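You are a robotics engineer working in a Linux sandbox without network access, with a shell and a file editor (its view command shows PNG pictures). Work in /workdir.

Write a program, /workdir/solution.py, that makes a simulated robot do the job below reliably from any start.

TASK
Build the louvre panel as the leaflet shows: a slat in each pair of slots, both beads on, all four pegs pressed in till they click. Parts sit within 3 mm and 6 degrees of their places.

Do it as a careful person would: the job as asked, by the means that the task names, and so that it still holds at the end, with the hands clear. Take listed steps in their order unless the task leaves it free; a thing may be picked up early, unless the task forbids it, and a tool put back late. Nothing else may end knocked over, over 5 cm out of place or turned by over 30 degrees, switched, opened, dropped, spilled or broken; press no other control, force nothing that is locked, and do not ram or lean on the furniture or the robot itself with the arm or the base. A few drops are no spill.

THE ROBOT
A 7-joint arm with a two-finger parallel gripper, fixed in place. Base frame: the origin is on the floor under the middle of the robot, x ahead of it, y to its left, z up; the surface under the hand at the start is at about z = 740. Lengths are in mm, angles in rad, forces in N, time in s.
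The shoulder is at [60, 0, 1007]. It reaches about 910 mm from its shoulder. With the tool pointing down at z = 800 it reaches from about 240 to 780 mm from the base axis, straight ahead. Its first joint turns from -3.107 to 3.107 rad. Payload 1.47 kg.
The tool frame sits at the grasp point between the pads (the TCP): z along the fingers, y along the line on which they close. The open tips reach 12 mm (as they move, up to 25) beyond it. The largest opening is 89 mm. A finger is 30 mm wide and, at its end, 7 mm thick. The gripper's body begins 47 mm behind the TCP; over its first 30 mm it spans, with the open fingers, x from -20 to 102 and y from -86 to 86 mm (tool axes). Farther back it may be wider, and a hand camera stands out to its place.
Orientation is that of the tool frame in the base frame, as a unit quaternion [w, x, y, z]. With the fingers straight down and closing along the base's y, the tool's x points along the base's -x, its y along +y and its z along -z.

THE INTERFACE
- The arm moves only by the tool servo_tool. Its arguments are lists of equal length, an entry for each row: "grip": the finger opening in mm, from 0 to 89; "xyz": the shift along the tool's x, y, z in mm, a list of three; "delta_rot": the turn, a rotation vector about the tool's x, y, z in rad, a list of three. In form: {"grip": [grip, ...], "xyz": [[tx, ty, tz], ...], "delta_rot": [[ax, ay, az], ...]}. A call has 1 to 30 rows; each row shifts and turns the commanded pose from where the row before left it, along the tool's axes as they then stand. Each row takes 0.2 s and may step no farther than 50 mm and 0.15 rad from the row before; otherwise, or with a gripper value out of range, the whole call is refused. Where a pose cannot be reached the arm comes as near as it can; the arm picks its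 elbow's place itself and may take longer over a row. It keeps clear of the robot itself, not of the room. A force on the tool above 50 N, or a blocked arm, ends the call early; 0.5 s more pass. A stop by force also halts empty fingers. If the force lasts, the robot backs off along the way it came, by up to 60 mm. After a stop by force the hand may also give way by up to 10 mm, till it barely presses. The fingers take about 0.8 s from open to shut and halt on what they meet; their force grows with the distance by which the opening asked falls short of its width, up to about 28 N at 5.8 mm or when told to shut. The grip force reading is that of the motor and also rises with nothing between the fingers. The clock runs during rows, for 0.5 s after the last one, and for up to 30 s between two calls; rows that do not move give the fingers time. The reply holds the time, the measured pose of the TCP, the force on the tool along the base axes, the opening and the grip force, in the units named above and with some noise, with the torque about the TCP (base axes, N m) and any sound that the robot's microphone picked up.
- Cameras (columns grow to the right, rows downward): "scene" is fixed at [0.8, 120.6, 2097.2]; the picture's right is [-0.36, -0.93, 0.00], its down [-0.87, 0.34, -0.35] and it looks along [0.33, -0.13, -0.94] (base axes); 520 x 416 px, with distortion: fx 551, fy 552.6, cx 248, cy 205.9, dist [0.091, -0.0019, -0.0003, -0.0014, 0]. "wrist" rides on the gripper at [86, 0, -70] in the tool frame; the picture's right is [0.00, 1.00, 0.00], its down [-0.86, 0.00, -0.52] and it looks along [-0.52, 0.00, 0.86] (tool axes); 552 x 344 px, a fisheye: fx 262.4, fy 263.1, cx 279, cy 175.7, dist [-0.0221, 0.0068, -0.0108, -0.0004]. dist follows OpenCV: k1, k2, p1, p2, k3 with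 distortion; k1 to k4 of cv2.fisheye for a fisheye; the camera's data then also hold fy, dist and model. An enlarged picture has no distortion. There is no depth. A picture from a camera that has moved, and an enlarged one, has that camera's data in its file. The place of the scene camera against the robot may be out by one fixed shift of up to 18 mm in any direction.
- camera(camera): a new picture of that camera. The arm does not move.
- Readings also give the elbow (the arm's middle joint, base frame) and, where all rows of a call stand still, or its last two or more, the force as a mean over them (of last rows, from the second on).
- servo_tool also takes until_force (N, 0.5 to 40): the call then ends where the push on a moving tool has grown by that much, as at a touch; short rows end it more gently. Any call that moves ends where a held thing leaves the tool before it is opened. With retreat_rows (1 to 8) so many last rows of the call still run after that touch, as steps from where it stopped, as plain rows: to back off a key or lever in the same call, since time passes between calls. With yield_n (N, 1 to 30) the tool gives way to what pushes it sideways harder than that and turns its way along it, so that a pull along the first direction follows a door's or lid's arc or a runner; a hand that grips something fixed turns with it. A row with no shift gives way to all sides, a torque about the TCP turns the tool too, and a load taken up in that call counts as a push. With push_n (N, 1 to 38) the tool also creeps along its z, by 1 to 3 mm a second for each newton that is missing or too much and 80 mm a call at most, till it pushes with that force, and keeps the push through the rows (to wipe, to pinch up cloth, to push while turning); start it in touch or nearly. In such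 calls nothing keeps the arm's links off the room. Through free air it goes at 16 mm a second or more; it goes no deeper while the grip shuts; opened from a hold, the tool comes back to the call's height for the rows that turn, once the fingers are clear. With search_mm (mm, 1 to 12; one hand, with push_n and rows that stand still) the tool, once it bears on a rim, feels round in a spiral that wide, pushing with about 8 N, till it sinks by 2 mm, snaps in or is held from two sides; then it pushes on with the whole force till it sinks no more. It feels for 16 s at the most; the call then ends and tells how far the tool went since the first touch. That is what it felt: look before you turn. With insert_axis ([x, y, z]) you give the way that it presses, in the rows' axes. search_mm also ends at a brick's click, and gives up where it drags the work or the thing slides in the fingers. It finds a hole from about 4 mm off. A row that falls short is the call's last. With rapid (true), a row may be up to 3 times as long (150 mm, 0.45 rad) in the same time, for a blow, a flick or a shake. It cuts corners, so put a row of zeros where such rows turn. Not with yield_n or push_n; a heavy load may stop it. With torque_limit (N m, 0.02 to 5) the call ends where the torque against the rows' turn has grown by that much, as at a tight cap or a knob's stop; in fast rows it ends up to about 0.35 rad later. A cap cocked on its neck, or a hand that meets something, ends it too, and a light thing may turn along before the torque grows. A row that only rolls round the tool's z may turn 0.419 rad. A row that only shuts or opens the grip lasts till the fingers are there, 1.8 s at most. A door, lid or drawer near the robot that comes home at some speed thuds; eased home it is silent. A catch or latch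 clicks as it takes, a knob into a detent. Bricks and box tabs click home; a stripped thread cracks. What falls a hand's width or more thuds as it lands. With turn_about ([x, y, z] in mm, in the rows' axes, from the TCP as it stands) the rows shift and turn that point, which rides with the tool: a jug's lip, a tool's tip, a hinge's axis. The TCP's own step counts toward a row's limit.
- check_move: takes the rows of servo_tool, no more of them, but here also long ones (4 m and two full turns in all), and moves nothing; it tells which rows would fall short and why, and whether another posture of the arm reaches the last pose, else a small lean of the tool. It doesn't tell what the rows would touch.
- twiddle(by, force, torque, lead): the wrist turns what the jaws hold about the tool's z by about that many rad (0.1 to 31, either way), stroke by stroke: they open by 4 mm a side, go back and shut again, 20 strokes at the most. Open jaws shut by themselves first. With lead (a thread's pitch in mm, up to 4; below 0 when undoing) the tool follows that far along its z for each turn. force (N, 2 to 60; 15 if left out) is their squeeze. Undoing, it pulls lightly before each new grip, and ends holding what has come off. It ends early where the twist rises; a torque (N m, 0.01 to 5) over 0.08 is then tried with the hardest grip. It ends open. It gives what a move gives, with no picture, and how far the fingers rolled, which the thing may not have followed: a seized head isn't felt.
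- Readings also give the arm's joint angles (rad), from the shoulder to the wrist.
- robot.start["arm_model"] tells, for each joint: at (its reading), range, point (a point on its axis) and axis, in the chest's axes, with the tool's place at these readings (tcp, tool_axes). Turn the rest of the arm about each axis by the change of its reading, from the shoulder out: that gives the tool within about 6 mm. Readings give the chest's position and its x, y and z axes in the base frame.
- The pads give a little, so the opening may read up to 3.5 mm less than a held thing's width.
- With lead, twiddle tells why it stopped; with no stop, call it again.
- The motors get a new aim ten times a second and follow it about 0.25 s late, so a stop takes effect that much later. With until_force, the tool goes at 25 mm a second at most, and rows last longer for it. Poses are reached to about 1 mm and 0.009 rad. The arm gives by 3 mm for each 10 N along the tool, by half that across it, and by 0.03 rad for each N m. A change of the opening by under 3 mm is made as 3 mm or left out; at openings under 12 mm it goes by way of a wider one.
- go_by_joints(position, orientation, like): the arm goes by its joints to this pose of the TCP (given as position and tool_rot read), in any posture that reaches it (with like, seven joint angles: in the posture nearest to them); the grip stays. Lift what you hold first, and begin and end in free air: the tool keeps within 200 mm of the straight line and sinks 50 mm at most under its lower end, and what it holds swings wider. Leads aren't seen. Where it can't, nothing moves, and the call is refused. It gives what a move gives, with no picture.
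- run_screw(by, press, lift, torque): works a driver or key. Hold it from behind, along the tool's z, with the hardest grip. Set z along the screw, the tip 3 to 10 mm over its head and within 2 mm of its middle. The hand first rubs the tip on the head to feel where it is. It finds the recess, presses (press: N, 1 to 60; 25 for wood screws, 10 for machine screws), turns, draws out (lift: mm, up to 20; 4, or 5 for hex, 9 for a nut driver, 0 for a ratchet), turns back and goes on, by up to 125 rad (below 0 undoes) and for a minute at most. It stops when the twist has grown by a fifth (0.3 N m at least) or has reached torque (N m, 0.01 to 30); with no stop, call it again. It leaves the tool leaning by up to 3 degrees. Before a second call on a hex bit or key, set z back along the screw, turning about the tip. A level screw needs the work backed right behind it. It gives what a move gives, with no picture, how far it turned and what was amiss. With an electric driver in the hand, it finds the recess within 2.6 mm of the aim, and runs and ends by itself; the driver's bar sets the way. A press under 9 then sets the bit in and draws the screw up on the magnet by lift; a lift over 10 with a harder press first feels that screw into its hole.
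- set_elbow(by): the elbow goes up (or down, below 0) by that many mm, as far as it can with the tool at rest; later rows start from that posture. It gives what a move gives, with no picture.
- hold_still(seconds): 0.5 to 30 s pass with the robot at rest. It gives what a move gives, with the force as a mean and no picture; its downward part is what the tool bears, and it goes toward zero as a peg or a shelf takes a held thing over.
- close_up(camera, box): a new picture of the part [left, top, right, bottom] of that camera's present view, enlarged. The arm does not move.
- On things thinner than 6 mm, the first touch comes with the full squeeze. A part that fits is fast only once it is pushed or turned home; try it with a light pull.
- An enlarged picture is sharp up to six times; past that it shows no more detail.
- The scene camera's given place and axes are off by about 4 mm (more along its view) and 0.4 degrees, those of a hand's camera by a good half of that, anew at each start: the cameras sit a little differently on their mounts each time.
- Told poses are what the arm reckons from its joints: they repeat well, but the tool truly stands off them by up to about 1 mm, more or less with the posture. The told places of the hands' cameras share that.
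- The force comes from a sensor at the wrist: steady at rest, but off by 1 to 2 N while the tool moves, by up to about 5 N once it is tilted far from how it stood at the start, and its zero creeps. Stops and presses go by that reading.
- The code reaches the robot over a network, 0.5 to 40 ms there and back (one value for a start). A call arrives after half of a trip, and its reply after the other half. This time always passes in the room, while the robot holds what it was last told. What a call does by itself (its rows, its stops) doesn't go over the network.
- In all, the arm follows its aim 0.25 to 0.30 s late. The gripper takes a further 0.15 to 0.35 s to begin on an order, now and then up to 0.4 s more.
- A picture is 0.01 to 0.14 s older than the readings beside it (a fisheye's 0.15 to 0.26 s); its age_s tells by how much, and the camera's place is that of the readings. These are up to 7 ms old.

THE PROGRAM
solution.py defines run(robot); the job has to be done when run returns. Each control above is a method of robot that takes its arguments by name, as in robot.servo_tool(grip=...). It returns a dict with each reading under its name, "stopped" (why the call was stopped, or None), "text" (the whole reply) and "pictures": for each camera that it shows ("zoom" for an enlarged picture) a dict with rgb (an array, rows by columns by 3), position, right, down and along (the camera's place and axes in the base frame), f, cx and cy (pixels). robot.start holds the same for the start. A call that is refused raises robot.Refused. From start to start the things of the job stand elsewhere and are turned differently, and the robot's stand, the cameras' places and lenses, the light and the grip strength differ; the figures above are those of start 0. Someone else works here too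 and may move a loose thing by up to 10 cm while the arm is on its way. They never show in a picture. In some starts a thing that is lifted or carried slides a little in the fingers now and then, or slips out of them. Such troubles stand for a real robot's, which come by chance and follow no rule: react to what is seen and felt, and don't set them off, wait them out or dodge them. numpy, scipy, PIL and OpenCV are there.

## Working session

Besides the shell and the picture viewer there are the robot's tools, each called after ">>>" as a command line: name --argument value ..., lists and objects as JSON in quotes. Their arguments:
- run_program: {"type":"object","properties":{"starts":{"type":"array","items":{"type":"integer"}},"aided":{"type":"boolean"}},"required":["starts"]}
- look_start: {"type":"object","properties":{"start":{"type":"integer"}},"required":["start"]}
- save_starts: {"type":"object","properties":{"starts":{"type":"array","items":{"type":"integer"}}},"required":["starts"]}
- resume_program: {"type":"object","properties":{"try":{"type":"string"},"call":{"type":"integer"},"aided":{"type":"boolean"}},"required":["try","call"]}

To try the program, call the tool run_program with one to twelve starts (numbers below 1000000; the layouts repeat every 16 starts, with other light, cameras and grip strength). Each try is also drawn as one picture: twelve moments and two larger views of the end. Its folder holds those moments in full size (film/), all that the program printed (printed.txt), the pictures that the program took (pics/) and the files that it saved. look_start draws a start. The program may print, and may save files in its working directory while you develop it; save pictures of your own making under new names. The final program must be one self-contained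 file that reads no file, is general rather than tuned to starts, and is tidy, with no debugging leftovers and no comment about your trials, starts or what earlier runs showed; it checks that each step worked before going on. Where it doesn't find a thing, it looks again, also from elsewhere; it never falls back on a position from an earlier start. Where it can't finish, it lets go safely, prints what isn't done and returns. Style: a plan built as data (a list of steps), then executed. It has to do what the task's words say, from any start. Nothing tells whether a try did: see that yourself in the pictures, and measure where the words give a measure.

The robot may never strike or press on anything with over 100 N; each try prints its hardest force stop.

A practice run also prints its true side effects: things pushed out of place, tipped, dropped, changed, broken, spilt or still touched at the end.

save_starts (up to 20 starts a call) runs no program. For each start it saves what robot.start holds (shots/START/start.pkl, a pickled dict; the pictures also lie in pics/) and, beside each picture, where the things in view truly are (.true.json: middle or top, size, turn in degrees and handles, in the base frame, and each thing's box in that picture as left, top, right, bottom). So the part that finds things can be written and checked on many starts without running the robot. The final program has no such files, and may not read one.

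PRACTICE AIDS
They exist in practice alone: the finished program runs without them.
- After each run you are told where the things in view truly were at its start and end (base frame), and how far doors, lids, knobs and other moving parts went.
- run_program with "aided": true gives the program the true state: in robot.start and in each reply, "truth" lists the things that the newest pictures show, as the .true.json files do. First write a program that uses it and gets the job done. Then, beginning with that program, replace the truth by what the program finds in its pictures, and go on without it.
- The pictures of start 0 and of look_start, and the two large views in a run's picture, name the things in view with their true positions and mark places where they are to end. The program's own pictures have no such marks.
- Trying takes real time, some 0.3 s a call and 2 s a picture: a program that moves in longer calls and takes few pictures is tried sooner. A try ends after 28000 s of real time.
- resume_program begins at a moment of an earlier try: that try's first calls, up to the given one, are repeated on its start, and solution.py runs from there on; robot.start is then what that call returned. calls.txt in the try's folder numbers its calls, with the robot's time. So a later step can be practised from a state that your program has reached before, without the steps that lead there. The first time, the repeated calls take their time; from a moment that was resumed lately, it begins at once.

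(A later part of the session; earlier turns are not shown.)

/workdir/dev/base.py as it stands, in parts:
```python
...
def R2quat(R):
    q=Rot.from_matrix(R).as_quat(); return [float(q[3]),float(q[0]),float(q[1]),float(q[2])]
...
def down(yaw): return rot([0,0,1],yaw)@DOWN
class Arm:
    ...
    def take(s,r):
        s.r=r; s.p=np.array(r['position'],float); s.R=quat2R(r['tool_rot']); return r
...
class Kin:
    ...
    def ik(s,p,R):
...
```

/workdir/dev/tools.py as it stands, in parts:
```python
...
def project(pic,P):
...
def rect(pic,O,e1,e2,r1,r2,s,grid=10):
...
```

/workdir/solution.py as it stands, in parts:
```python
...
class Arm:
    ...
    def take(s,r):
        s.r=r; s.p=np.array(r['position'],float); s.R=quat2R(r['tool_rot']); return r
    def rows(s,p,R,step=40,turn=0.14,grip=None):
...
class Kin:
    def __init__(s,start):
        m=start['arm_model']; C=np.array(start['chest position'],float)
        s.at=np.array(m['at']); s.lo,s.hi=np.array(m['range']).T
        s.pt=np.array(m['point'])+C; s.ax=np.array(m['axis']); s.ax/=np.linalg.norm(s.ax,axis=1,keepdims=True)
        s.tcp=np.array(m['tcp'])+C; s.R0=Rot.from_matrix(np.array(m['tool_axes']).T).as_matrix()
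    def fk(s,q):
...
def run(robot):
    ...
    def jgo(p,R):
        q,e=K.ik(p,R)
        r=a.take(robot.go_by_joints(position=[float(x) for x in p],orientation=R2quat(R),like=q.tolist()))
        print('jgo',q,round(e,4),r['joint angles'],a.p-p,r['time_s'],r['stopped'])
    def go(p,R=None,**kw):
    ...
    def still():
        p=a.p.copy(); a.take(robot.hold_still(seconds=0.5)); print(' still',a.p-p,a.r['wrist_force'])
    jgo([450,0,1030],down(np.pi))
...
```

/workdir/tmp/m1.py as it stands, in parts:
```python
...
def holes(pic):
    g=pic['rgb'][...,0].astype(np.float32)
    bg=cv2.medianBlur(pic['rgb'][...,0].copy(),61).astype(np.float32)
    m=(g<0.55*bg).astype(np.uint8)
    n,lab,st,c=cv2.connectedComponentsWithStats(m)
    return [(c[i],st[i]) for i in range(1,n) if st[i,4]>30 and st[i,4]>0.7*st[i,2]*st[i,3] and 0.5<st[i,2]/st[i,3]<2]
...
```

View /workdir/tmp/a.png

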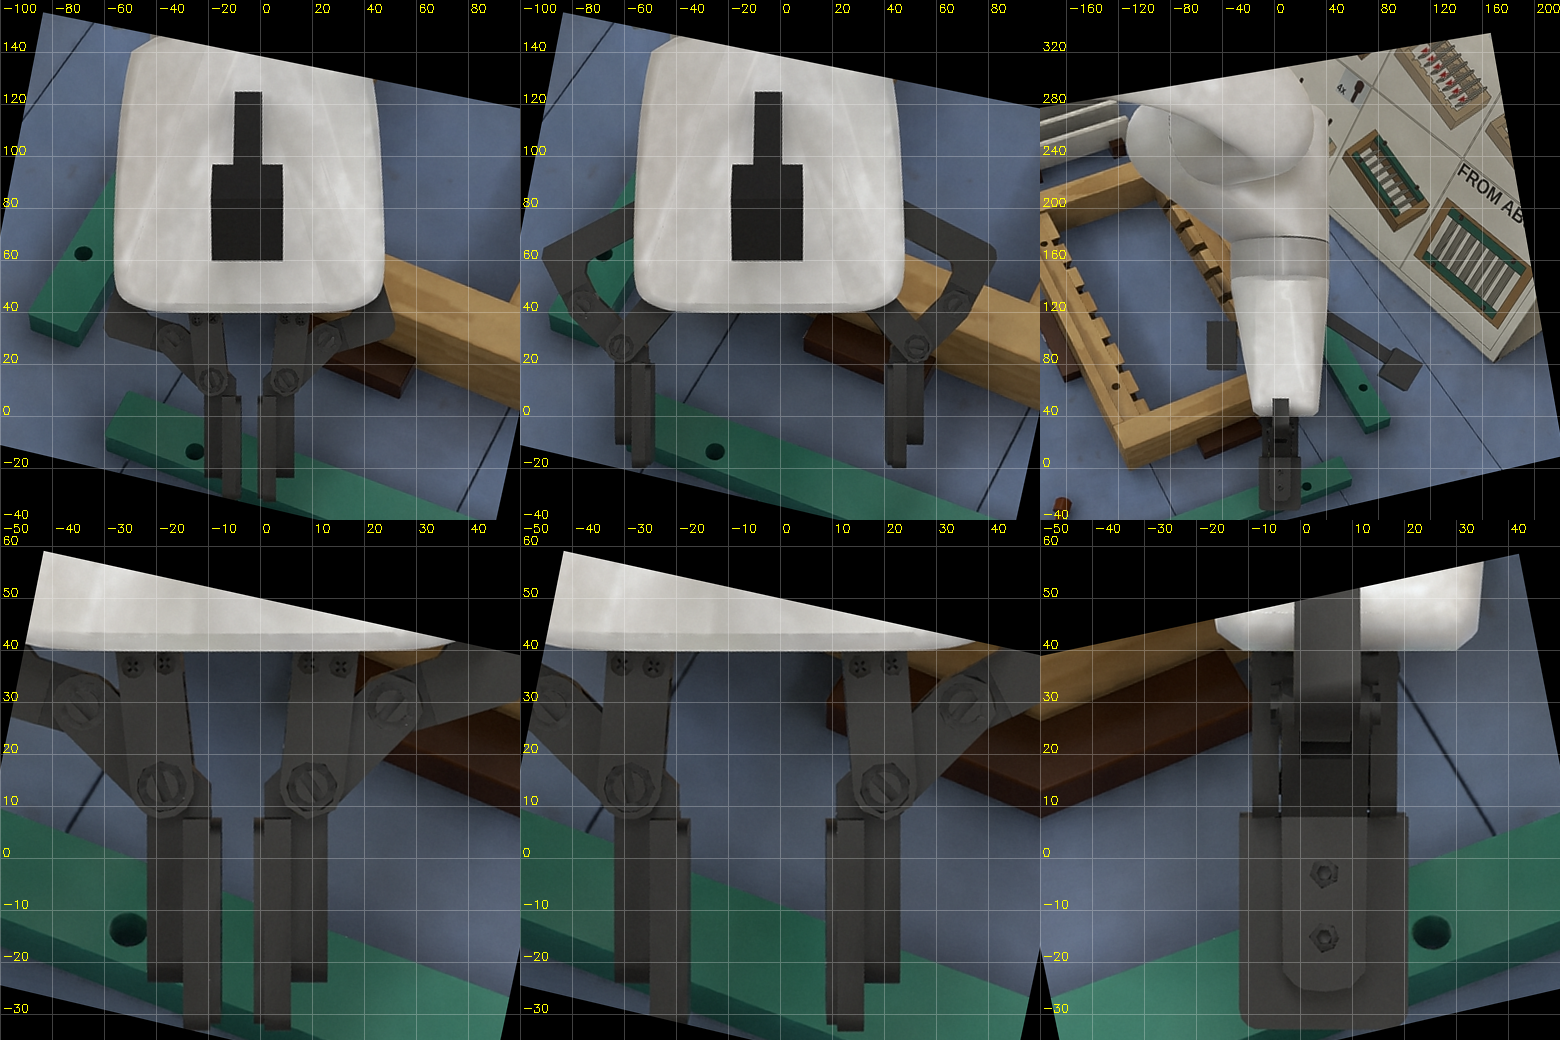

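```bash
cd /workdir && cat > tmp/m2.py <<'E'
import sys; sys.path.insert(0,'dev')
from tools import *
from scipy.optimize import least_squares
from scipy.spatial.transform import Rotation as Rot
L=pickle.load(open('runs/005_start9/ex2.pkl','rb'))
d={n:p for n,p,*_ in L}
print(np.array([R.T@(p['position']-P) for n,p,t,P,R,w in L if n[0] in 'fsc']).mean(0))
yaw=np.radians(-92); U=np.array([np.cos(yaw),np.sin(yaw),0]); V=np.array([-U[1],U[0],0]); F=np.array([482,-32,775.])
H=np.array([F+U*a+V*b for a in(-100,100) for b in(-77,77)])
def fit_hole(pic,P,rad=4.0):
    P=P.copy()
    for it in range(3):
        if it==0:
            a=np.arange(-9,9.01,.25); A,B=np.meshgrid(a,a)
            uv=project(pic,P+np.stack([A,B,0*A],-1)).astype(np.float32)
            if uv.min()<0 or uv.max()>551: return None
            g=cv2.remap(pic['rgb'][...,0].astype(np.float32),uv[...,0],uv[...,1],cv2.INTER_LINEAR)
            m=g<0.6*np.median(g)
            if not 25<m.sum()/16<75: return None
            P+= [A[m].mean(),B[m].mean(),0]
        th=np.linspace(0,2*np.pi,48,endpoint=False); r=np.arange(2,6.5,.05)
        Q=P+np.stack([np.cos(th)[:,None]*r,np.sin(th)[:,None]*r,0*th[:,None]*r],-1)
        uv=project(pic,Q).astype(np.float32)
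        g=cv2.remap(pic['rgb'][...,0].astype(np.float32),uv[...,0],uv[...,1],cv2.INTER_CUBIC)
        from scipy.ndimage import gaussian_filter1d as gf
        e=r[gf(g,5,axis=1,order=1).argmax(1)]
        s=least_squares(lambda x:x[0]*np.cos(th)+x[1]*np.sin(th)+x[2]-e,[0,0,4],loss='cauchy',f_scale=.15).x
        P+=[s[0],s[1],0]
    return project(pic,P),s[2],P
obs=[]
for n in d:
    if n[0] in 'fsc' and len(n)==2:
        for i,h in enumerate(H):
            o=fit_hole(d[n],h)
            if o: obs.append((n,i,o[0],o[1]))
def corr(pic,x):
    Rc=np.c_[pic['right'],pic['down'],pic['along']]; R2=Rc@Rot.from_rotvec(x[3:6]/1000).as_matrix()
    return dict(pic,position=pic['position']+Rc@x[:3],right=R2[:,0],down=R2[:,1],along=R2[:,2],f=pic['f']*(1+x[6]/1000))
def res(x):
    Hh=x[7:].reshape(4,3)
    return np.concatenate([(project(corr(d[n],x),Hh[i])-uv)/d[n]['f']*np.linalg.norm(Hh[i]-d[n]['position']) for n,i,uv,_ in obs]+[x[:7]*0.02])
s=least_squares(res,np.r_[np.zeros(7),H.ravel()])
print(s.x[:7]); Hh=s.x[7:].reshape(4,3); print(Hh)
print('sd',np.sqrt(np.diag(np.linalg.inv(s.jac.T@s.jac)))*s.fun.std())
rr=s.fun[:-7].reshape(-1,2)
for n in dict.fromkeys(o[0] for o in obs): print(n,[(o[1],r.round(2).tolist(),round(float(o[3]),2)) for o,r in zip(obs,rr) if o[0]==n])
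print([np.linalg.norm(Hh[a]-Hh[b]) for a,b in[(0,1),(2,3),(0,2),(1,3),(0,3),(1,2)]])
D={n:corr(p,s.x) for n,p in d.items() if n[0]!='v'}
F=Hh.mean(0); U=Hh[2]+Hh[3]-Hh[0]-Hh[1]; U[2]=0; U/=np.linalg.norm(U); V=np.array([-U[1],U[0],0])
print(F,np.degrees(np.arctan2(U[1],U[0])))
pickle.dump((D,F,U,V),open('tmp/cal9.pkl','wb'))
E
python3 tmp/m2.py
```

```text
[ 85.82   0.16 -71.32]
[-1.22 -2.43  0.2   1.87  0.35  2.7   0.24]
[[ 406.99   69.78  775.17]
 [ 562.71   64.91  774.57]
 [ 400.64 -130.06  774.64]
 [ 556.54 -134.86  774.64]]
sd [0.12 0.11 0.39 0.37 0.4  0.41 1.51 0.1  0.08 0.23 0.06 0.06 0.1  0.06 0.06 0.08 0.06 0.06 0.11]
f0 [(1, [-0.13, -0.04], 3.96), (3, [0.04, -0.04], 3.97)]
f1 [(1, [0.0, -0.03], 3.99), (2, [0.07, 0.09], 4.0), (3, [0.11, 0.05], 4.03)]
f2 [(1, [0.04, 0.09], 3.97), (2, [0.06, 0.1], 4.0)]
f3 [(1, [0.0, 0.13], 3.96), (2, [0.02, 0.1], 4.0), (3, [0.05, 0.09], 4.01)]
f4 [(1, [0.09, -0.22], 3.96), (2, [-0.02, -0.06], 3.98), (3, [-0.02, -0.12], 3.97)]
f5 [(2, [-0.07, -0.22], 4.0), (3, [-0.2, -0.19], 4.01)]
f6 [(0, [0.05, -0.0], 4.0), (1, [0.12, -0.05], 3.98), (2, [-0.0, 0.05], 3.97), (3, [0.15, 0.01], 3.98)]
f7 [(0, [-0.05, -0.0], 3.96), (1, [-0.07, 0.22], 3.92), (2, [0.02, 0.18], 3.97), (3, [-0.06, 0.09], 3.97)]
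s1 [(2, [0.02, -0.17], 4.09)]
c1 [(1, [-0.12, -0.05], 3.94)]
c2 [(3, [-0.03, -0.01], 3.94)]
c3 [(2, [-0.09, 0.02], 3.95)]
[np.float64(155.7979178771002), np.float64(155.97543847284848), np.float64(199.9404714137157), np.float64(199.86372032220717), np.float64(253.458262004141), np.float64(253.53802323448704)]
[481.72 -32.56 774.75] -91.79350716355053
```

```bash
cd /workdir && cat > tmp/m3.py <<'E'
import sys; sys.path.insert(0,'dev')
from tools import *
D,F,U,V=pickle.load(open('tmp/cal9.pkl','rb')); Z=np.array([0,0,1.])
ims=[rect(D['c1'],F,U,V,(-175,-25),(55,102),10),rect(D['c2'],F,U,V,(25,175),(55,102),10),
 rect(D['s1'],F-V*62,U,Z,(0,150),(-40,8),10)]
cv2.imwrite('tmp/a.png',np.vstack(ims))
E
python3 tmp/m3.py
```

```text
(no output)
```

View /workdir/tmp/a.png

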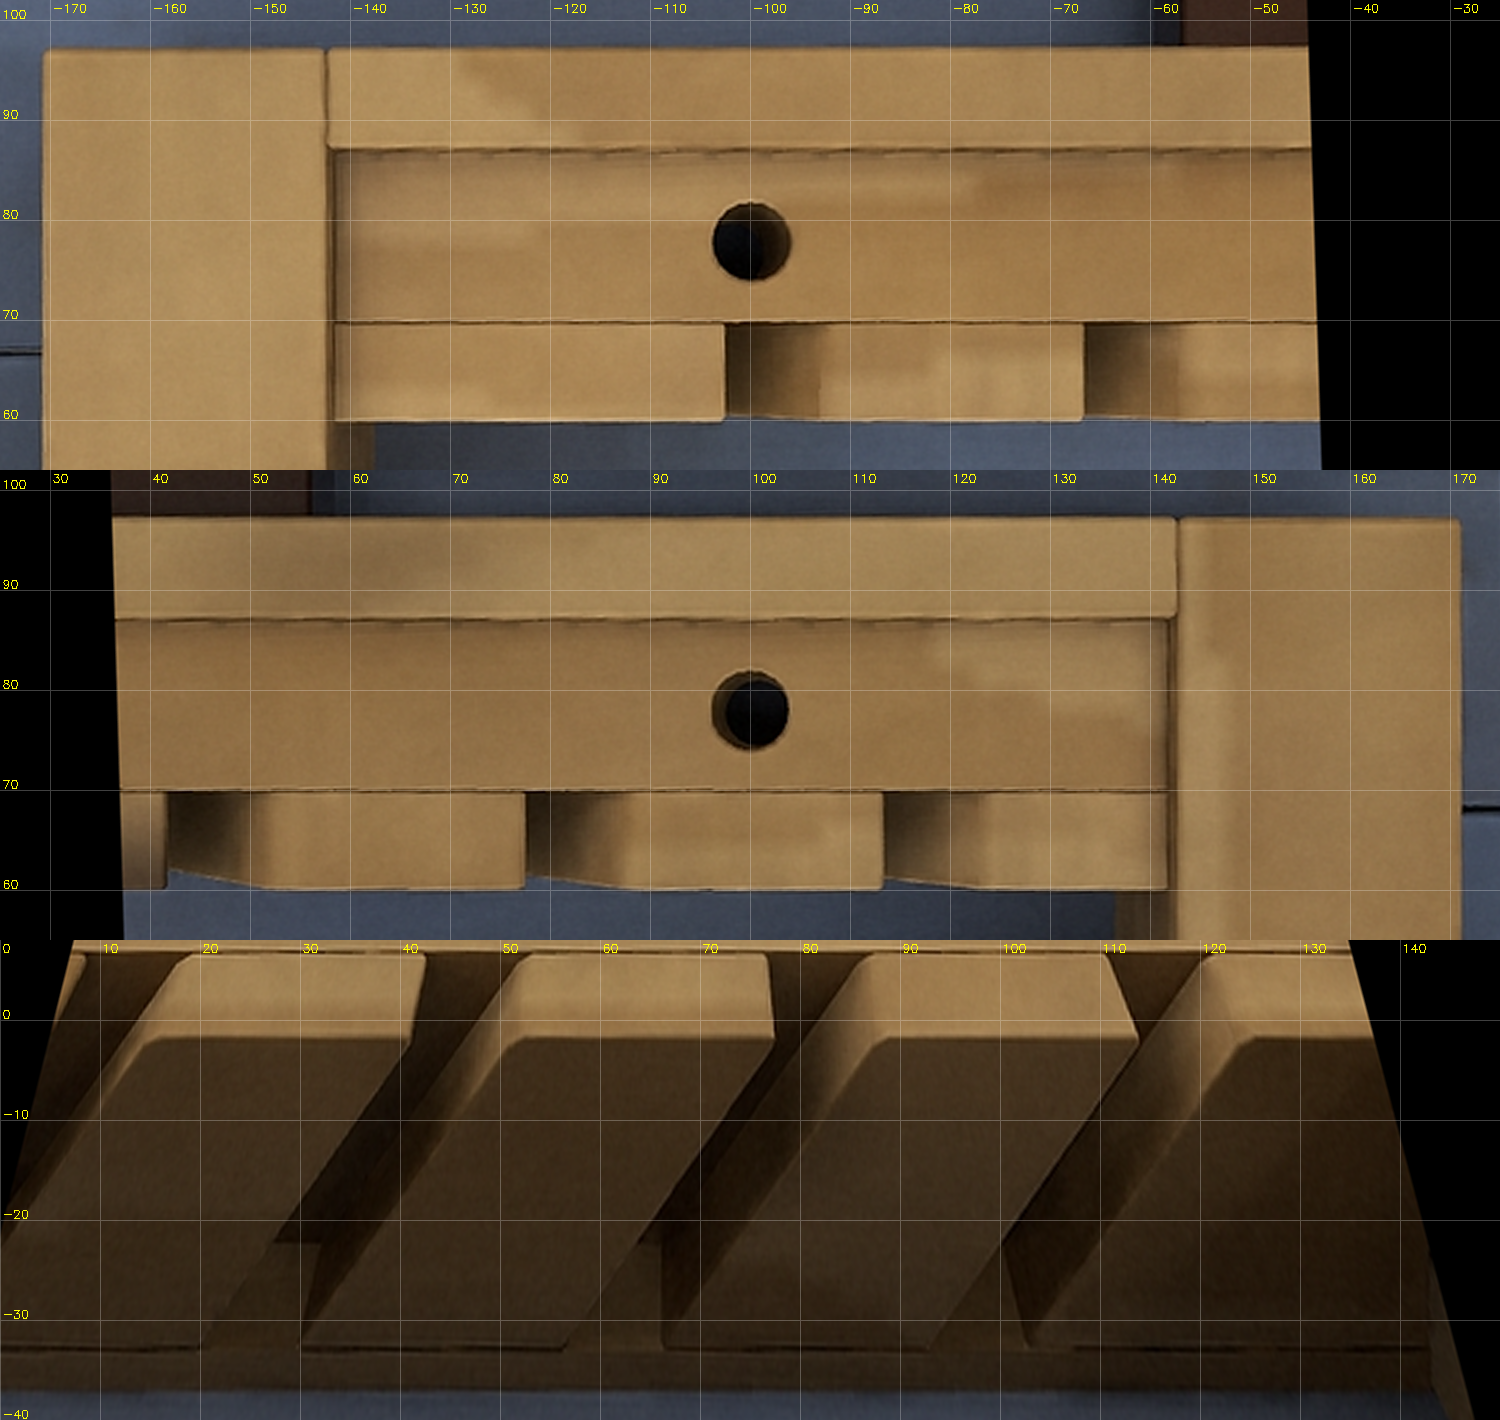

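```bash
cd /workdir && cat > tmp/m3.py <<'E'
import sys; sys.path.insert(0,'dev')
from tools import *
D,F,U,V=pickle.load(open('tmp/cal9.pkl','rb')); Z=np.array([0,0,1.])
def ax(a): a=np.radians(a); return np.array([np.cos(a),np.sin(a),0]),np.array([-np.sin(a),np.cos(a),0])
r1=[rect(D['peg'],[337,-360,746],*ax(-37),(-25,25),(-20,20),10,5),rect(D['bead0'],[413,-282,754],*ax(175),(95,145),(-20,20),10,5),rect(D['bead1'],[413,-282,754],*ax(175),(-145,-95),(-20,20),10,5)]
r2=[cv2.resize(D[n]['rgb'][:,:,::-1],(500,500)) for n in ['block','block2','fing26']]
cv2.imwrite('tmp/a.png',np.vstack([np.hstack(r1),np.hstack(r2)]))
E
python3 tmp/m3.py
```

```text
(no output)
```

View /workdir/tmp/a.png

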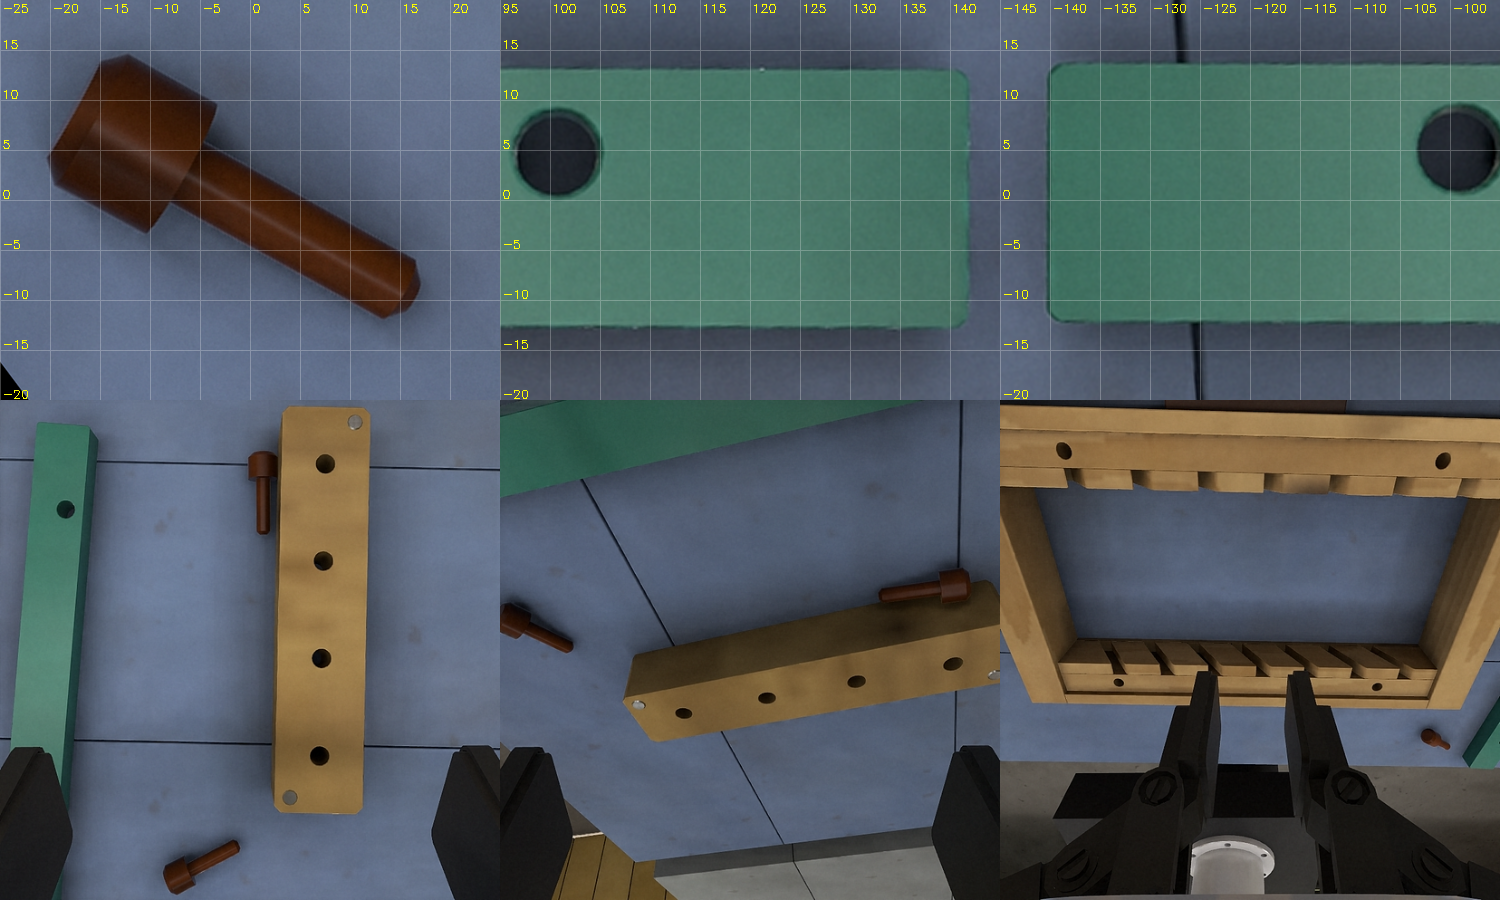

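```bash
cd /workdir && cat > dev/ex3.py <<'E'
def run(robot):
    a=Arm(robot); K=Kin(robot.start)
    p=np.array([480,0,950.]); R=down(np.pi)
    q,e=K.ik(p,R)
    r=a.take(robot.go_by_joints(position=p.tolist(),orientation=R2quat(R),like=q.tolist()))
    cp,cR=p.copy(),R.copy()
    def rel(tag,d,rv=(0,0,0),n=1,**kw):
        nonlocal cp,cR
        d=np.array(d,float); rv=np.array(rv,float); p0=a.p.copy(); R0=a.R.copy()
        r=a.take(robot.servo_tool(grip=[89]*n,xyz=[(d/n).tolist()]*n,delta_rot=[(rv/n).tolist()]*n,**kw))
        for i in range(n):
            cp=cp+cR@d/n; cR=cR@Rot.from_rotvec(rv/n).as_matrix()
        print(tag,d,rv*1000,'moved-asked',R0.T@(a.p-p0)-d,'vs cmd',cR.T@(a.p-cp),(Rot.from_matrix(cR.T@a.R).as_rotvec()*1000).round())
    for i in range(2): rel('zero',[0,0,0])
    for s in (0.2,0.5,1,2,5,10,30):
        for d in ([s,0,0],[0,s,0],[0,0,s],[-s,-s,-s]): rel('lin',d,n=2)
    for s in (0.004,0.01,0.03):
        for d in ([s,0,0],[0,0,s],[-s,0,-s]): rel('rot',[0,0,0],d)
    for i in range(3):
        rel('slow',[0,0,20],n=20,until_force=5); rel('back',[0,0,-20],n=20)
E
cat dev/base.py dev/ex3.py > solution.py
```

```text
(no output)
```

>>> run_program --starts '[9]' --aided true

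```text
start 9: the program ran to its end; ended at 64 s after 46 calls; force stops 0; side effects: none; picture: runs/006_start9/film.png
truly, at the start (base frame, mm): louvre slat middle [495.0, 399.0, 763.0], turned -92.0 degrees; louvre slat middle [494.0, 367.0, 763.0], turned -92.0 degrees; louvre slat middle [493.0, 335.0, 763.0], turned -92.0 degrees; louvre slat middle [492.0, 303.0, 763.0], turned -92.0 degrees; louvre slat middle [491.0, 271.0, 763.0], turned -92.0 degrees; louvre slat middle [490.0, 239.0, 763.0], turned -92.0 degrees; louvre slat middle [489.0, 207.0, 763.0], turned -92.0 degrees; louvre bead middle [413.0, -282.0, 747.0], turned 175.0 degrees; louvre bead middle [614.0, -126.0, 747.0], turned -94.0 degrees; bead peg middle [337.0, -360.0, 746.0], turned -127.0 degrees; bead peg middle [521.0, -391.0, 746.0], turned -167.0 degrees; bead peg middle [623.0, -453.0, 746.0], turned -129.0 degrees; bead peg middle [305.0, -219.0, 746.0], turned 171.0 degrees; louvre frame middle [482.0, -32.0, 759.0], turned -92.0 degrees; leaflet middle [804.0, -31.0, 873.0], turned -81.0 degrees
truly, at the end (base frame, mm): louvre slat middle [495.0, 399.0, 763.0], turned -92.0 degrees; louvre slat middle [494.0, 367.0, 763.0], turned -92.0 degrees; louvre slat middle [493.0, 335.0, 763.0], turned -92.0 degrees; louvre slat middle [492.0, 303.0, 763.0], turned -92.0 degrees; louvre slat middle [491.0, 271.0, 763.0], turned -92.0 degrees; louvre slat middle [490.0, 239.0, 763.0], turned -92.0 degrees; louvre slat middle [489.0, 207.0, 763.0], turned -92.0 degrees; louvre bead middle [413.0, -282.0, 747.0], turned 175.0 degrees; louvre bead middle [614.0, -126.0, 747.0], turned -94.0 degrees; bead peg middle [337.0, -360.0, 746.0], turned -127.0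 degrees; bead peg middle [521.0, -391.0, 746.0], turned -167.0 degrees; bead peg middle [623.0, -453.0, 746.0], turned -129.0 degrees; bead peg middle [305.0, -219.0, 746.0], turned 171.0 degrees; louvre frame middle [482.0, -32.0, 759.0], turned -92.0 degrees; leaflet middle [804.0, -31.0, 873.0], turned -81.0 degrees
0.3] [-4.  0. -0.]
lin [0. 0. 5.] [0. 0. 0.] moved-asked [ 0.   -0.12 -0.4 ] vs cmd [ 0.3 -0.2 -0.1] [-4.  0. -0.]
lin [-5. -5. -5.] [0. 0. 0.] moved-asked [-0.1   0.12  0.38] vs cmd [ 0.2 -0.1  0.3] [-4.  2. -0.]
lin [10.  0.  0.] [0. 0. 0.] moved-asked [-0.3   0.2  -0.08] vs cmd [-0.1  0.1  0.2] [-4.  0. -0.]
lin [ 0. 10.  0.] [0. 0. 0.] moved-asked [-0.1  -0.1   0.04] vs cmd [-0.2  0.   0.2] [-2.  0. -0.]
lin [ 0.  0. 10.] [0. 0. 0.] moved-asked [ 0.1  -0.12 -0.  ] vs cmd [-0.1 -0.1  0.2] [-4.  0. -0.]
lin [-10. -10. -10.] [0. 0. 0.] moved-asked [-0.    0.54 -0.14] vs cmd [-0.1  0.4  0.1] [-4.  2. -0.]
lin [30.  0.  0.] [0. 0. 0.] moved-asked [ 0.8  -0.2  -0.44] vs cmd [ 0.7  0.2 -0.4] [-4.  0. -0.]
lin [ 0. 30.  0.] [0. 0. 0.] moved-asked [-0.7  -0.1   0.22] vs cmd [ 0.   0.1 -0.3] [-2.  0. -0.]
lin [ 0.  0. 30.] [0. 0. 0.] moved-asked [-0.2  -0.56  0.5 ] vs cmd [-0.2 -0.4  0.2] [-4.  0. -0.]
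lin [-30. -30. -30.] [0. 0. 0.] moved-asked [-0.3   0.02  0.18] vs cmd [-0.5 -0.5  0.5] [-4.  4. -0.]
rot [0. 0. 0.] [4. 0. 0.] moved-asked [0.3 0.4 0. ] vs cmd [-0.2 -0.1  0.5] [ 2.  4. -0.]
rot [0. 0. 0.] [0. 0. 4.] moved-asked [-0.1 -0.2 -0.1] vs cmd [-0.3 -0.3  0.4] [ 2.  4. -4.]
rot [0. 0. 0.] [-4.  0. -4.] moved-asked [-0.  -0.2  0. ] vs cmd [-0.3 -0.5  0.4] [-4.  2.  0.]
rot [0. 0. 0.] [10.  0.  0.] moved-asked [0.1 0.2 0.1] vs cmd [-0.2  -0.29  0.5 ] [-4.  4. -0.]
rot [0. 0. 0.] [ 0.  0. 10.] moved-asked [-0.1 -0.  -0.1] vs cmd [-0.3  -0.29  0.4 ] [-4. -6.  0.]
rot [0. 0. 0.] [-10.   0. -10.] moved-asked [ 0.   0.1 -0. ] vs cmd [-0.3 -0.2  0.4] [-2.  2.  2.]
rot [0. 0. 0.] [30.  0.  0.] moved-asked [ 0.1  0.4 -0.2] vs cmd [-0.2   0.21  0.19] [-2.  0.  2.]
rot [0. 0. 0.] [ 0.  0. 30.] moved-asked [ 0.    0.2  -0.01] vs cmd [-0.19  0.41  0.19] [ 0.  0. -2.]
rot [0. 0. 0.] [-30.   0. -30.] moved-asked [ 0.08 -0.71 -0.08] vs cmd [-0.1 -0.3  0.1] [-4.  3. -4.]
slow [ 0.  0. 20.] [0. 0. 0.] moved-asked [-0.04  0.32  0.  ] vs cmd [-0.09  0.1   0.1 ] [-4.  3. -2.]
back [  0.   0. -20.] [0. 0. 0.] moved-asked [0.04 0.38 0.1 ] vs cmd [-0.1  0.4  0.2] [-4.  3. -2.]
slow [ 0.  0. 20.] [0. 0. 0.] moved-asked [-0.04 -0.18 -0.1 ] vs cmd [-0.09  0.3   0.1 ] [-4.  3. -2.]
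back [  0.   0. -20.] [0. 0. 0.] moved-asked [-0.06 -0.22  0.1 ] vs cmd [-0.2 -0.   0.2] [-4.  3. -2.]
slow [ 0.  0. 20.] [0. 0. 0.] moved-asked [-0.04  0.02 -0.1 ] vs cmd [-0.19  0.1   0.1 ] [-4.  3. -2.]
back [  0.   0. -20.] [0. 0. 0.] moved-asked [0.14 0.08 0.2 ] vs cmd [-0.1  0.1  0.3] [-4.  3. -2.]
```

```bash
cd /workdir && head -24 runs/006_start9/printed.txt | tr -s ' '
```

```text
zero [0. 0. 0.] [0. 0. 0.] moved-asked [-0.2 -0.2 -0.2] vs cmd [0. 0.3 0.5] [-4. 0. -0.]
zero [0. 0. 0.] [0. 0. 0.] moved-asked [ 0. 0. -0.1] vs cmd [0. 0.3 0.4] [-4. 0. -0.]
lin [0.2 0. 0. ] [0. 0. 0.] moved-asked [-0.2 0. 0. ] vs cmd [-0.2 0.3 0.4] [-4. 0. -0.]
lin [0. 0.2 0. ] [0. 0. 0.] moved-asked [ 0. -0.2 0. ] vs cmd [-0.2 0.1 0.4] [-4. 0. -0.]
lin [0. 0. 0.2] [0. 0. 0.] moved-asked [ 0. 0. -0.2] vs cmd [-0.2 0.1 0.2] [-4. 0. -0.]
lin [-0.2 -0.2 -0.2] [0. 0. 0.] moved-asked [0.2 0.2 0.2] vs cmd [0. 0.3 0.4] [-4. 0. -0.]
lin [0.5 0. 0. ] [0. 0. 0.] moved-asked [-0.5 0. 0. ] vs cmd [-0.5 0.3 0.4] [-4. 0. -0.]
lin [0. 0.5 0. ] [0. 0. 0.] moved-asked [ 0. -0.5 0. ] vs cmd [-0.5 -0.2 0.4] [-4. 0. -0.]
lin [0. 0. 0.5] [0. 0. 0.] moved-asked [ 0. 0. -0.5] vs cmd [-0.5 -0.2 -0.1] [-4. 0. -0.]
lin [-0.5 -0.5 -0.5] [0. 0. 0.] moved-asked [0.5 0.5 0.5] vs cmd [0. 0.3 0.4] [-4. 0. -0.]
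lin [1. 0. 0.] [0. 0. 0.] moved-asked [ 0.4 -0.7 -0. ] vs cmd [ 0.4 -0.4 0.4] [-4. 0. -0.]
lin [0. 1. 0.] [0. 0. 0.] moved-asked [-0.3 -0. 0.2] vs cmd [ 0.1 -0.4 0.6] [-4. 0. -0.]
lin [0. 0. 1.] [0. 0. 0.] moved-asked [ 0.1 -0.1 -1. ] vs cmd [ 0.2 -0.5 -0.4] [-4. 0. -0.]
lin [-1. -1. -1.] [0. 0. 0.] moved-asked [-0.2 0.9 0.6] vs cmd [0. 0.4 0.2] [-4. 0. -0.]
lin [2. 0. 0.] [0. 0. 0.] moved-asked [ 0.6 -1. 0.1] vs cmd [ 0.6 -0.6 0.3] [-4. 2. -0.]
lin [0. 2. 0.] [0. 0. 0.] moved-asked [-0.7 0.5 -0.09] vs cmd [-0.1 -0.1 0.2] [-4. 0. -0.]
lin [0. 0. 2.] [0. 0. 0.] moved-asked [-0.1 -0.01 0.2 ] vs cmd [-0.2 -0.1 0.4] [-4. 0. -0.]
lin [-2. -2. -2.] [0. 0. 0.] moved-asked [-0. 0.11 0.19] vs cmd [-0.2 0. 0.6] [-4. 2. -0.]
lin [5. 0. 0.] [0. 0. 0.] moved-asked [-0.1 0. -0.29] vs cmd [-0.3 -0. 0.3] [-4. 0. -0.]
lin [0. 5. 0.] [0. 0. 0.] moved-asked [ 0.6 -0.1 0.02] vs cmd [ 0.3 -0.1 0.3] [-4. 0. -0.]
lin [0. 0. 5.] [0. 0. 0.] moved-asked [ 0. -0.12 -0.4 ] vs cmd [ 0.3 -0.2 -0.1] [-4. 0. -0.]
lin [-5. -5. -5.] [0. 0. 0.] moved-asked [-0.1 0.12 0.38] vs cmd [ 0.2 -0.1 0.3] [-4. 2. -0.]
lin [10. 0. 0.] [0. 0. 0.] moved-asked [-0.3 0.2 -0.08] vs cmd [-0.1 0.1 0.2] [-4. 0. -0.]
lin [ 0. 10. 0.] [0. 0. 0.] moved-asked [-0.1 -0.1 0.04] vs cmd [-0.2 0. 0.2] [-2. 0. -0.]
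```

```bash
cd /workdir && mkdir -p src
cat > src/10_geometry.py <<'E'
"""Builds the louvre panel: seven slats, two beads, four pegs.

Everything is found with the wrist camera, which is calibrated on the frame's
four holes. Poses are 4 x 4 matrices in the base frame, lengths are in mm.
"""
import itertools

import cv2
import numpy as np
from scipy.ndimage import gaussian_filter1d
from scipy.optimize import least_squares
from scipy.spatial.transform import Rotation

X, Y, Z = np.eye(3)
DEG = np.pi / 180


class Trouble(Exception):
    """A step did not work out."""


# ---------------------------------------------------------------- geometry

def unit(v):
    return v / np.linalg.norm(v, axis=-1, keepdims=True)


def level(v):
    """The horizontal direction of a vector."""
    return unit(np.array([v[0], v[1], 0.0]))


def heading(v):
    return np.arctan2(v[1], v[0])


def pose(place=(0, 0, 0), axes=np.eye(3)):
    result = np.eye(4)
    result[:3, :3], result[:3, 3] = axes, place
    return result


def pose_yz(place, y, z):
    return pose(place, np.column_stack([np.cross(y, z), y, z]))


def shift(x=0.0, y=0.0, z=0.0):
    return pose((x, y, z))


def turn(axis, angle):
    return pose(axes=Rotation.from_rotvec(axis * angle).as_matrix())


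def nudge(step):
    """The pose of a shift (first three numbers) and a turn (last three)."""
    return pose(step[:3], Rotation.from_rotvec(step[3:]).as_matrix())


def inverse(a):
    return pose(-a[:3, :3].T @ a[:3, 3], a[:3, :3].T)


def step_between(a, b):
    """The step for which a @ nudge(step) is b."""
    change = inverse(a) @ b
    return np.r_[change[:3, 3], Rotation.from_matrix(change[:3, :3]).as_rotvec()]


def apart(a, b):
    """The distance and the angle between two poses."""
    step = step_between(a, b)
    return np.linalg.norm(step[:3]), np.linalg.norm(step[3:])


def moved(a, points):
    return np.asarray(points, float) @ a[:3, :3].T + a[:3, 3]


def corners(xs, ys, zs):
    return np.array(list(itertools.product(xs, ys, zs)), float)


def box_skin(xs, ys, zs, pitch):
    """Points all over the surface of a box."""
    ticks = [np.linspace(a, b, int(np.ceil(abs(b - a) / pitch)) + 1) for a, b in (xs, ys, zs)]
    points = np.stack(np.meshgrid(*ticks), -1).reshape(-1, 3)
    return points[((points == points.min(0)) | (points == points.max(0))).any(1)]


class Box:
    """A solid box, given by its ranges in the axes of a pose."""

    def __init__(self, where, xs, ys, zs):
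        ranges = np.array([xs, ys, zs], float)
        self.into = inverse(where @ pose(ranges.mean(1)))
        self.half = np.ptp(ranges, axis=1) / 2

    def distance(self, points):
        beyond = np.abs(moved(self.into, points)) - self.half
        return np.linalg.norm(np.maximum(beyond, 0), axis=-1) + np.minimum(beyond.max(-1), 0)


E
cat > src/30_arm.py <<'E'
# --------------------------------------------------------------------- arm

class Kinematics:
    """The arm's joints, from the model that the robot tells."""

    def __init__(self, start):
        model = start["arm_model"]
        chest = pose(start["chest position"], np.transpose(start["chest axes"]))
        self.zero = np.array(model["at"])
        self.low, self.high = np.transpose(model["range"]) + [[0.12], [-0.12]]
        self.low[3] = 0.65  # short of the stretched elbow
        self.points = moved(chest, model["point"])
        self.axes = unit(np.array(model["axis"]) @ chest[:3, :3].T)
        axes = Rotation.from_matrix(np.transpose(model["tool_axes"])).as_matrix()
        self.tool = chest @ pose(model["tcp"], axes)
        self.shoulder = self.points[0]

    def forward(self, joints):
        """The tool's pose, and a point and an axis for each joint."""
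        turns = Rotation.from_rotvec(self.axes * (joints - self.zero)[:, None]).as_matrix()
        chain, points, axes = np.eye(4), [], []
        for point, axis, rotation in zip(self.points, self.axes, turns):
            points.append(moved(chain, point))
            axes.append(chain[:3, :3] @ axis)
            chain = chain @ pose(point - rotation @ point, rotation)
        return chain @ self.tool, np.array(points), np.array(axes)

    def solve(self, goal):
        """Joint angles with the elbow up that reach a pose, or None."""
        wrist = moved(goal, [0, 0, -247]) - self.shoulder
        if np.linalg.norm(wrist) > 720:
            return None
        joints = np.array([heading(wrist), 0, 0, 1.9, 0, 1.24, 0])
        rest = inverse(self.forward(joints)[0]) @ goal
        joints[6] = np.arctan2(rest[1, 0] - rest[0, 1], rest[0, 0] + rest[1, 1])
        ease = np.array([1, 1, 0.1, 1, 0.6, 1, 1])
        for _ in range(50):
            tool, points, axes = self.forward(joints)
            error = (step_between(tool, goal).reshape(2, 3) @ tool[:3, :3].T / [[300], [1]]).ravel()
            if np.linalg.norm(error) < 1e-3:
                return joints
            slope = np.vstack([np.cross(axes, tool[:3, 3] - points).T / 300, axes.T])
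            step = ease * (slope.T @ np.linalg.solve(slope * ease @ slope.T + 1e-3 * np.eye(6), error))
            joints = np.clip(joints + step * min(1, 0.3 / np.abs(step).max()), self.low, self.high)
        return None


class Arm:
    """Moves the tool and keeps track of the pose that was last commanded."""

    def __init__(self, robot):
        self.robot = robot
        self.kinematics = Kinematics(robot.start)
        self.opening = WIDE_OPEN
        self.note(robot.start)
        self.aim = self.at

    def note(self, reply):
        w, x, y, z = reply["tool_rot"]
        self.at = pose(reply["position"], Rotation.from_quat([x, y, z, w]).as_matrix())
        self.joints = np.array(reply["joint angles"])
        self.force = np.array(reply["wrist_force"])
        self.width = reply["width"]
        self.told = reply["text"]
        return not reply["stopped"]

    def line(self, goal, step=20.0, touch=None):
        """Goes straight to a pose; False if it stopped short, as at a touch of that force."""
        distance, angle = apart(self.aim, goal)
        count = max(1, int(np.ceil(max(distance / step, angle / 0.1))))
        whole = step_between(self.aim, goal)
        way = [self.aim @ nudge(whole * i / count) for i in range(count + 1)]
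        rows = [step_between(a, b) for a, b in zip(way, way[1:])]
        options = {"until_force": touch} if touch else {}
        for first in range(0, count, 30):
            batch = rows[first:first + 30]
            went = self.note(self.robot.servo_tool(
                grip=[self.opening] * len(batch), xyz=[row[:3].tolist() for row in batch],
                delta_rot=[row[3:].tolist() for row in batch], **options))
            if not went:
                weighted = whole * np.repeat([1, 100 ** 2], 3)
                share = step_between(way[0], self.at) @ weighted / max(whole @ weighted, 1e-9)
                self.aim = way[0] @ nudge(whole * share)
                if apart(self.aim, self.at)[0] > 3:
                    self.aim = self.at
                return False
        self.aim = goal
        return True

    def swing(self, goal, joints):
        """Goes to a pose by the joints, which also sets the commanded pose anew."""
        x, y, z, w = Rotation.from_matrix(goal[:3, :3]).as_quat().tolist()
        try:
            went = self.note(self.robot.go_by_joints(
                position=goal[:3, 3].tolist(), orientation=[w, x, y, z], like=joints.tolist()))
        except self.robot.Refused:
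            return False
        self.aim = goal if went else self.at
        return went

    def grip(self, opening):
        self.opening = float(opening)
        self.line(self.aim)

    def rest(self):
        self.note(self.robot.hold_still(seconds=0.5))


E
cat > dev/ex4.py <<'E'
import pickle
WIDE_OPEN=89.
np.set_printoptions(precision=2, suppress=True, linewidth=160)
def run(robot):
    arm=Arm(robot); K=arm.kinematics; log=[]; truth={}
    p=robot.start['pictures']['wrist']
    mount=inverse(arm.at)@pose(p['position'],np.c_[p['right'],p['down'],p['along']])
    def shot(name,box):
        arm.rest()
        r=robot.close_up(camera='wrist',box=box)
        for t in r['truth']: truth[(t['name'],tuple(np.round(np.array(t['centre'])/5)))]=t
        log.append((name,r['pictures']['zoom'],arm.at.copy(),arm.width))
    def cam_go(cam):
        T=cam@inverse(mount); q=K.solve(T)
        ok=q is not None and arm.swing(T,q)
        if q is not None and (not ok or np.abs(q-arm.joints).max()>0.05): print('swing',ok,q,arm.joints)
        return ok
    DOWNC=pose_yz([0,0,0],-X,-Z)
    arm.line(shift(z=max(0,1100-arm.aim[2,3]))@arm.aim,step=40)
    for az in (45,0,-45):
        cam_go(shift(60,0,0)@turn(Z,az*DEG)@shift(400,0,1200)@turn(Y,-8*DEG)@DOWNC)
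        shot(f'survey{az}',[79,76,479,276])
    def look(name,P,dist,box,opts):
        for yaw,pitch in opts:
            if cam_go(pose(P)@turn(Z,yaw)@turn(Y,-pitch*DEG)@shift(z=dist)@DOWNC):
                shot(name,box); return
        print('no look',name)
    fr=[t for t in truth.values() if t['name']=='louvre frame'][0]
    F=pose(fr['centre'][:2]+[775])@turn(Z,fr['yaw']*DEG)
    for i,(y,pt) in enumerate([(-80,-22),(0,-5),(0,-35),(80,-22)]):
        look(f'cal{i}',moved(F@turn(Z,(90+y)*DEG),[-25,0,0]),270,[129,86,429,246],[(fr['yaw']*DEG+(90+y)*DEG,pt)])
    for i,t in enumerate(list(truth.values())):
        az=heading(np.array(t['centre'])-K.shoulder)
        if t['name']=='bead peg' and np.hypot(*t['centre'][:2])<720: look(f'peg{i}',t['centre'],260,[189,116,369,236],[(az,p) for p in (0,20)])
        if t['name']=='louvre bead': look(f'bead{i}',t['centre'],300,[139,96,419,256],[(az,p) for p in (0,20)])
    pickle.dump((log,list(truth.values())),open('ex4.pkl','wb'))
E
cat src/10_geometry.py src/30_arm.py dev/ex4.py > solution.py
```

```text
(no output)
```

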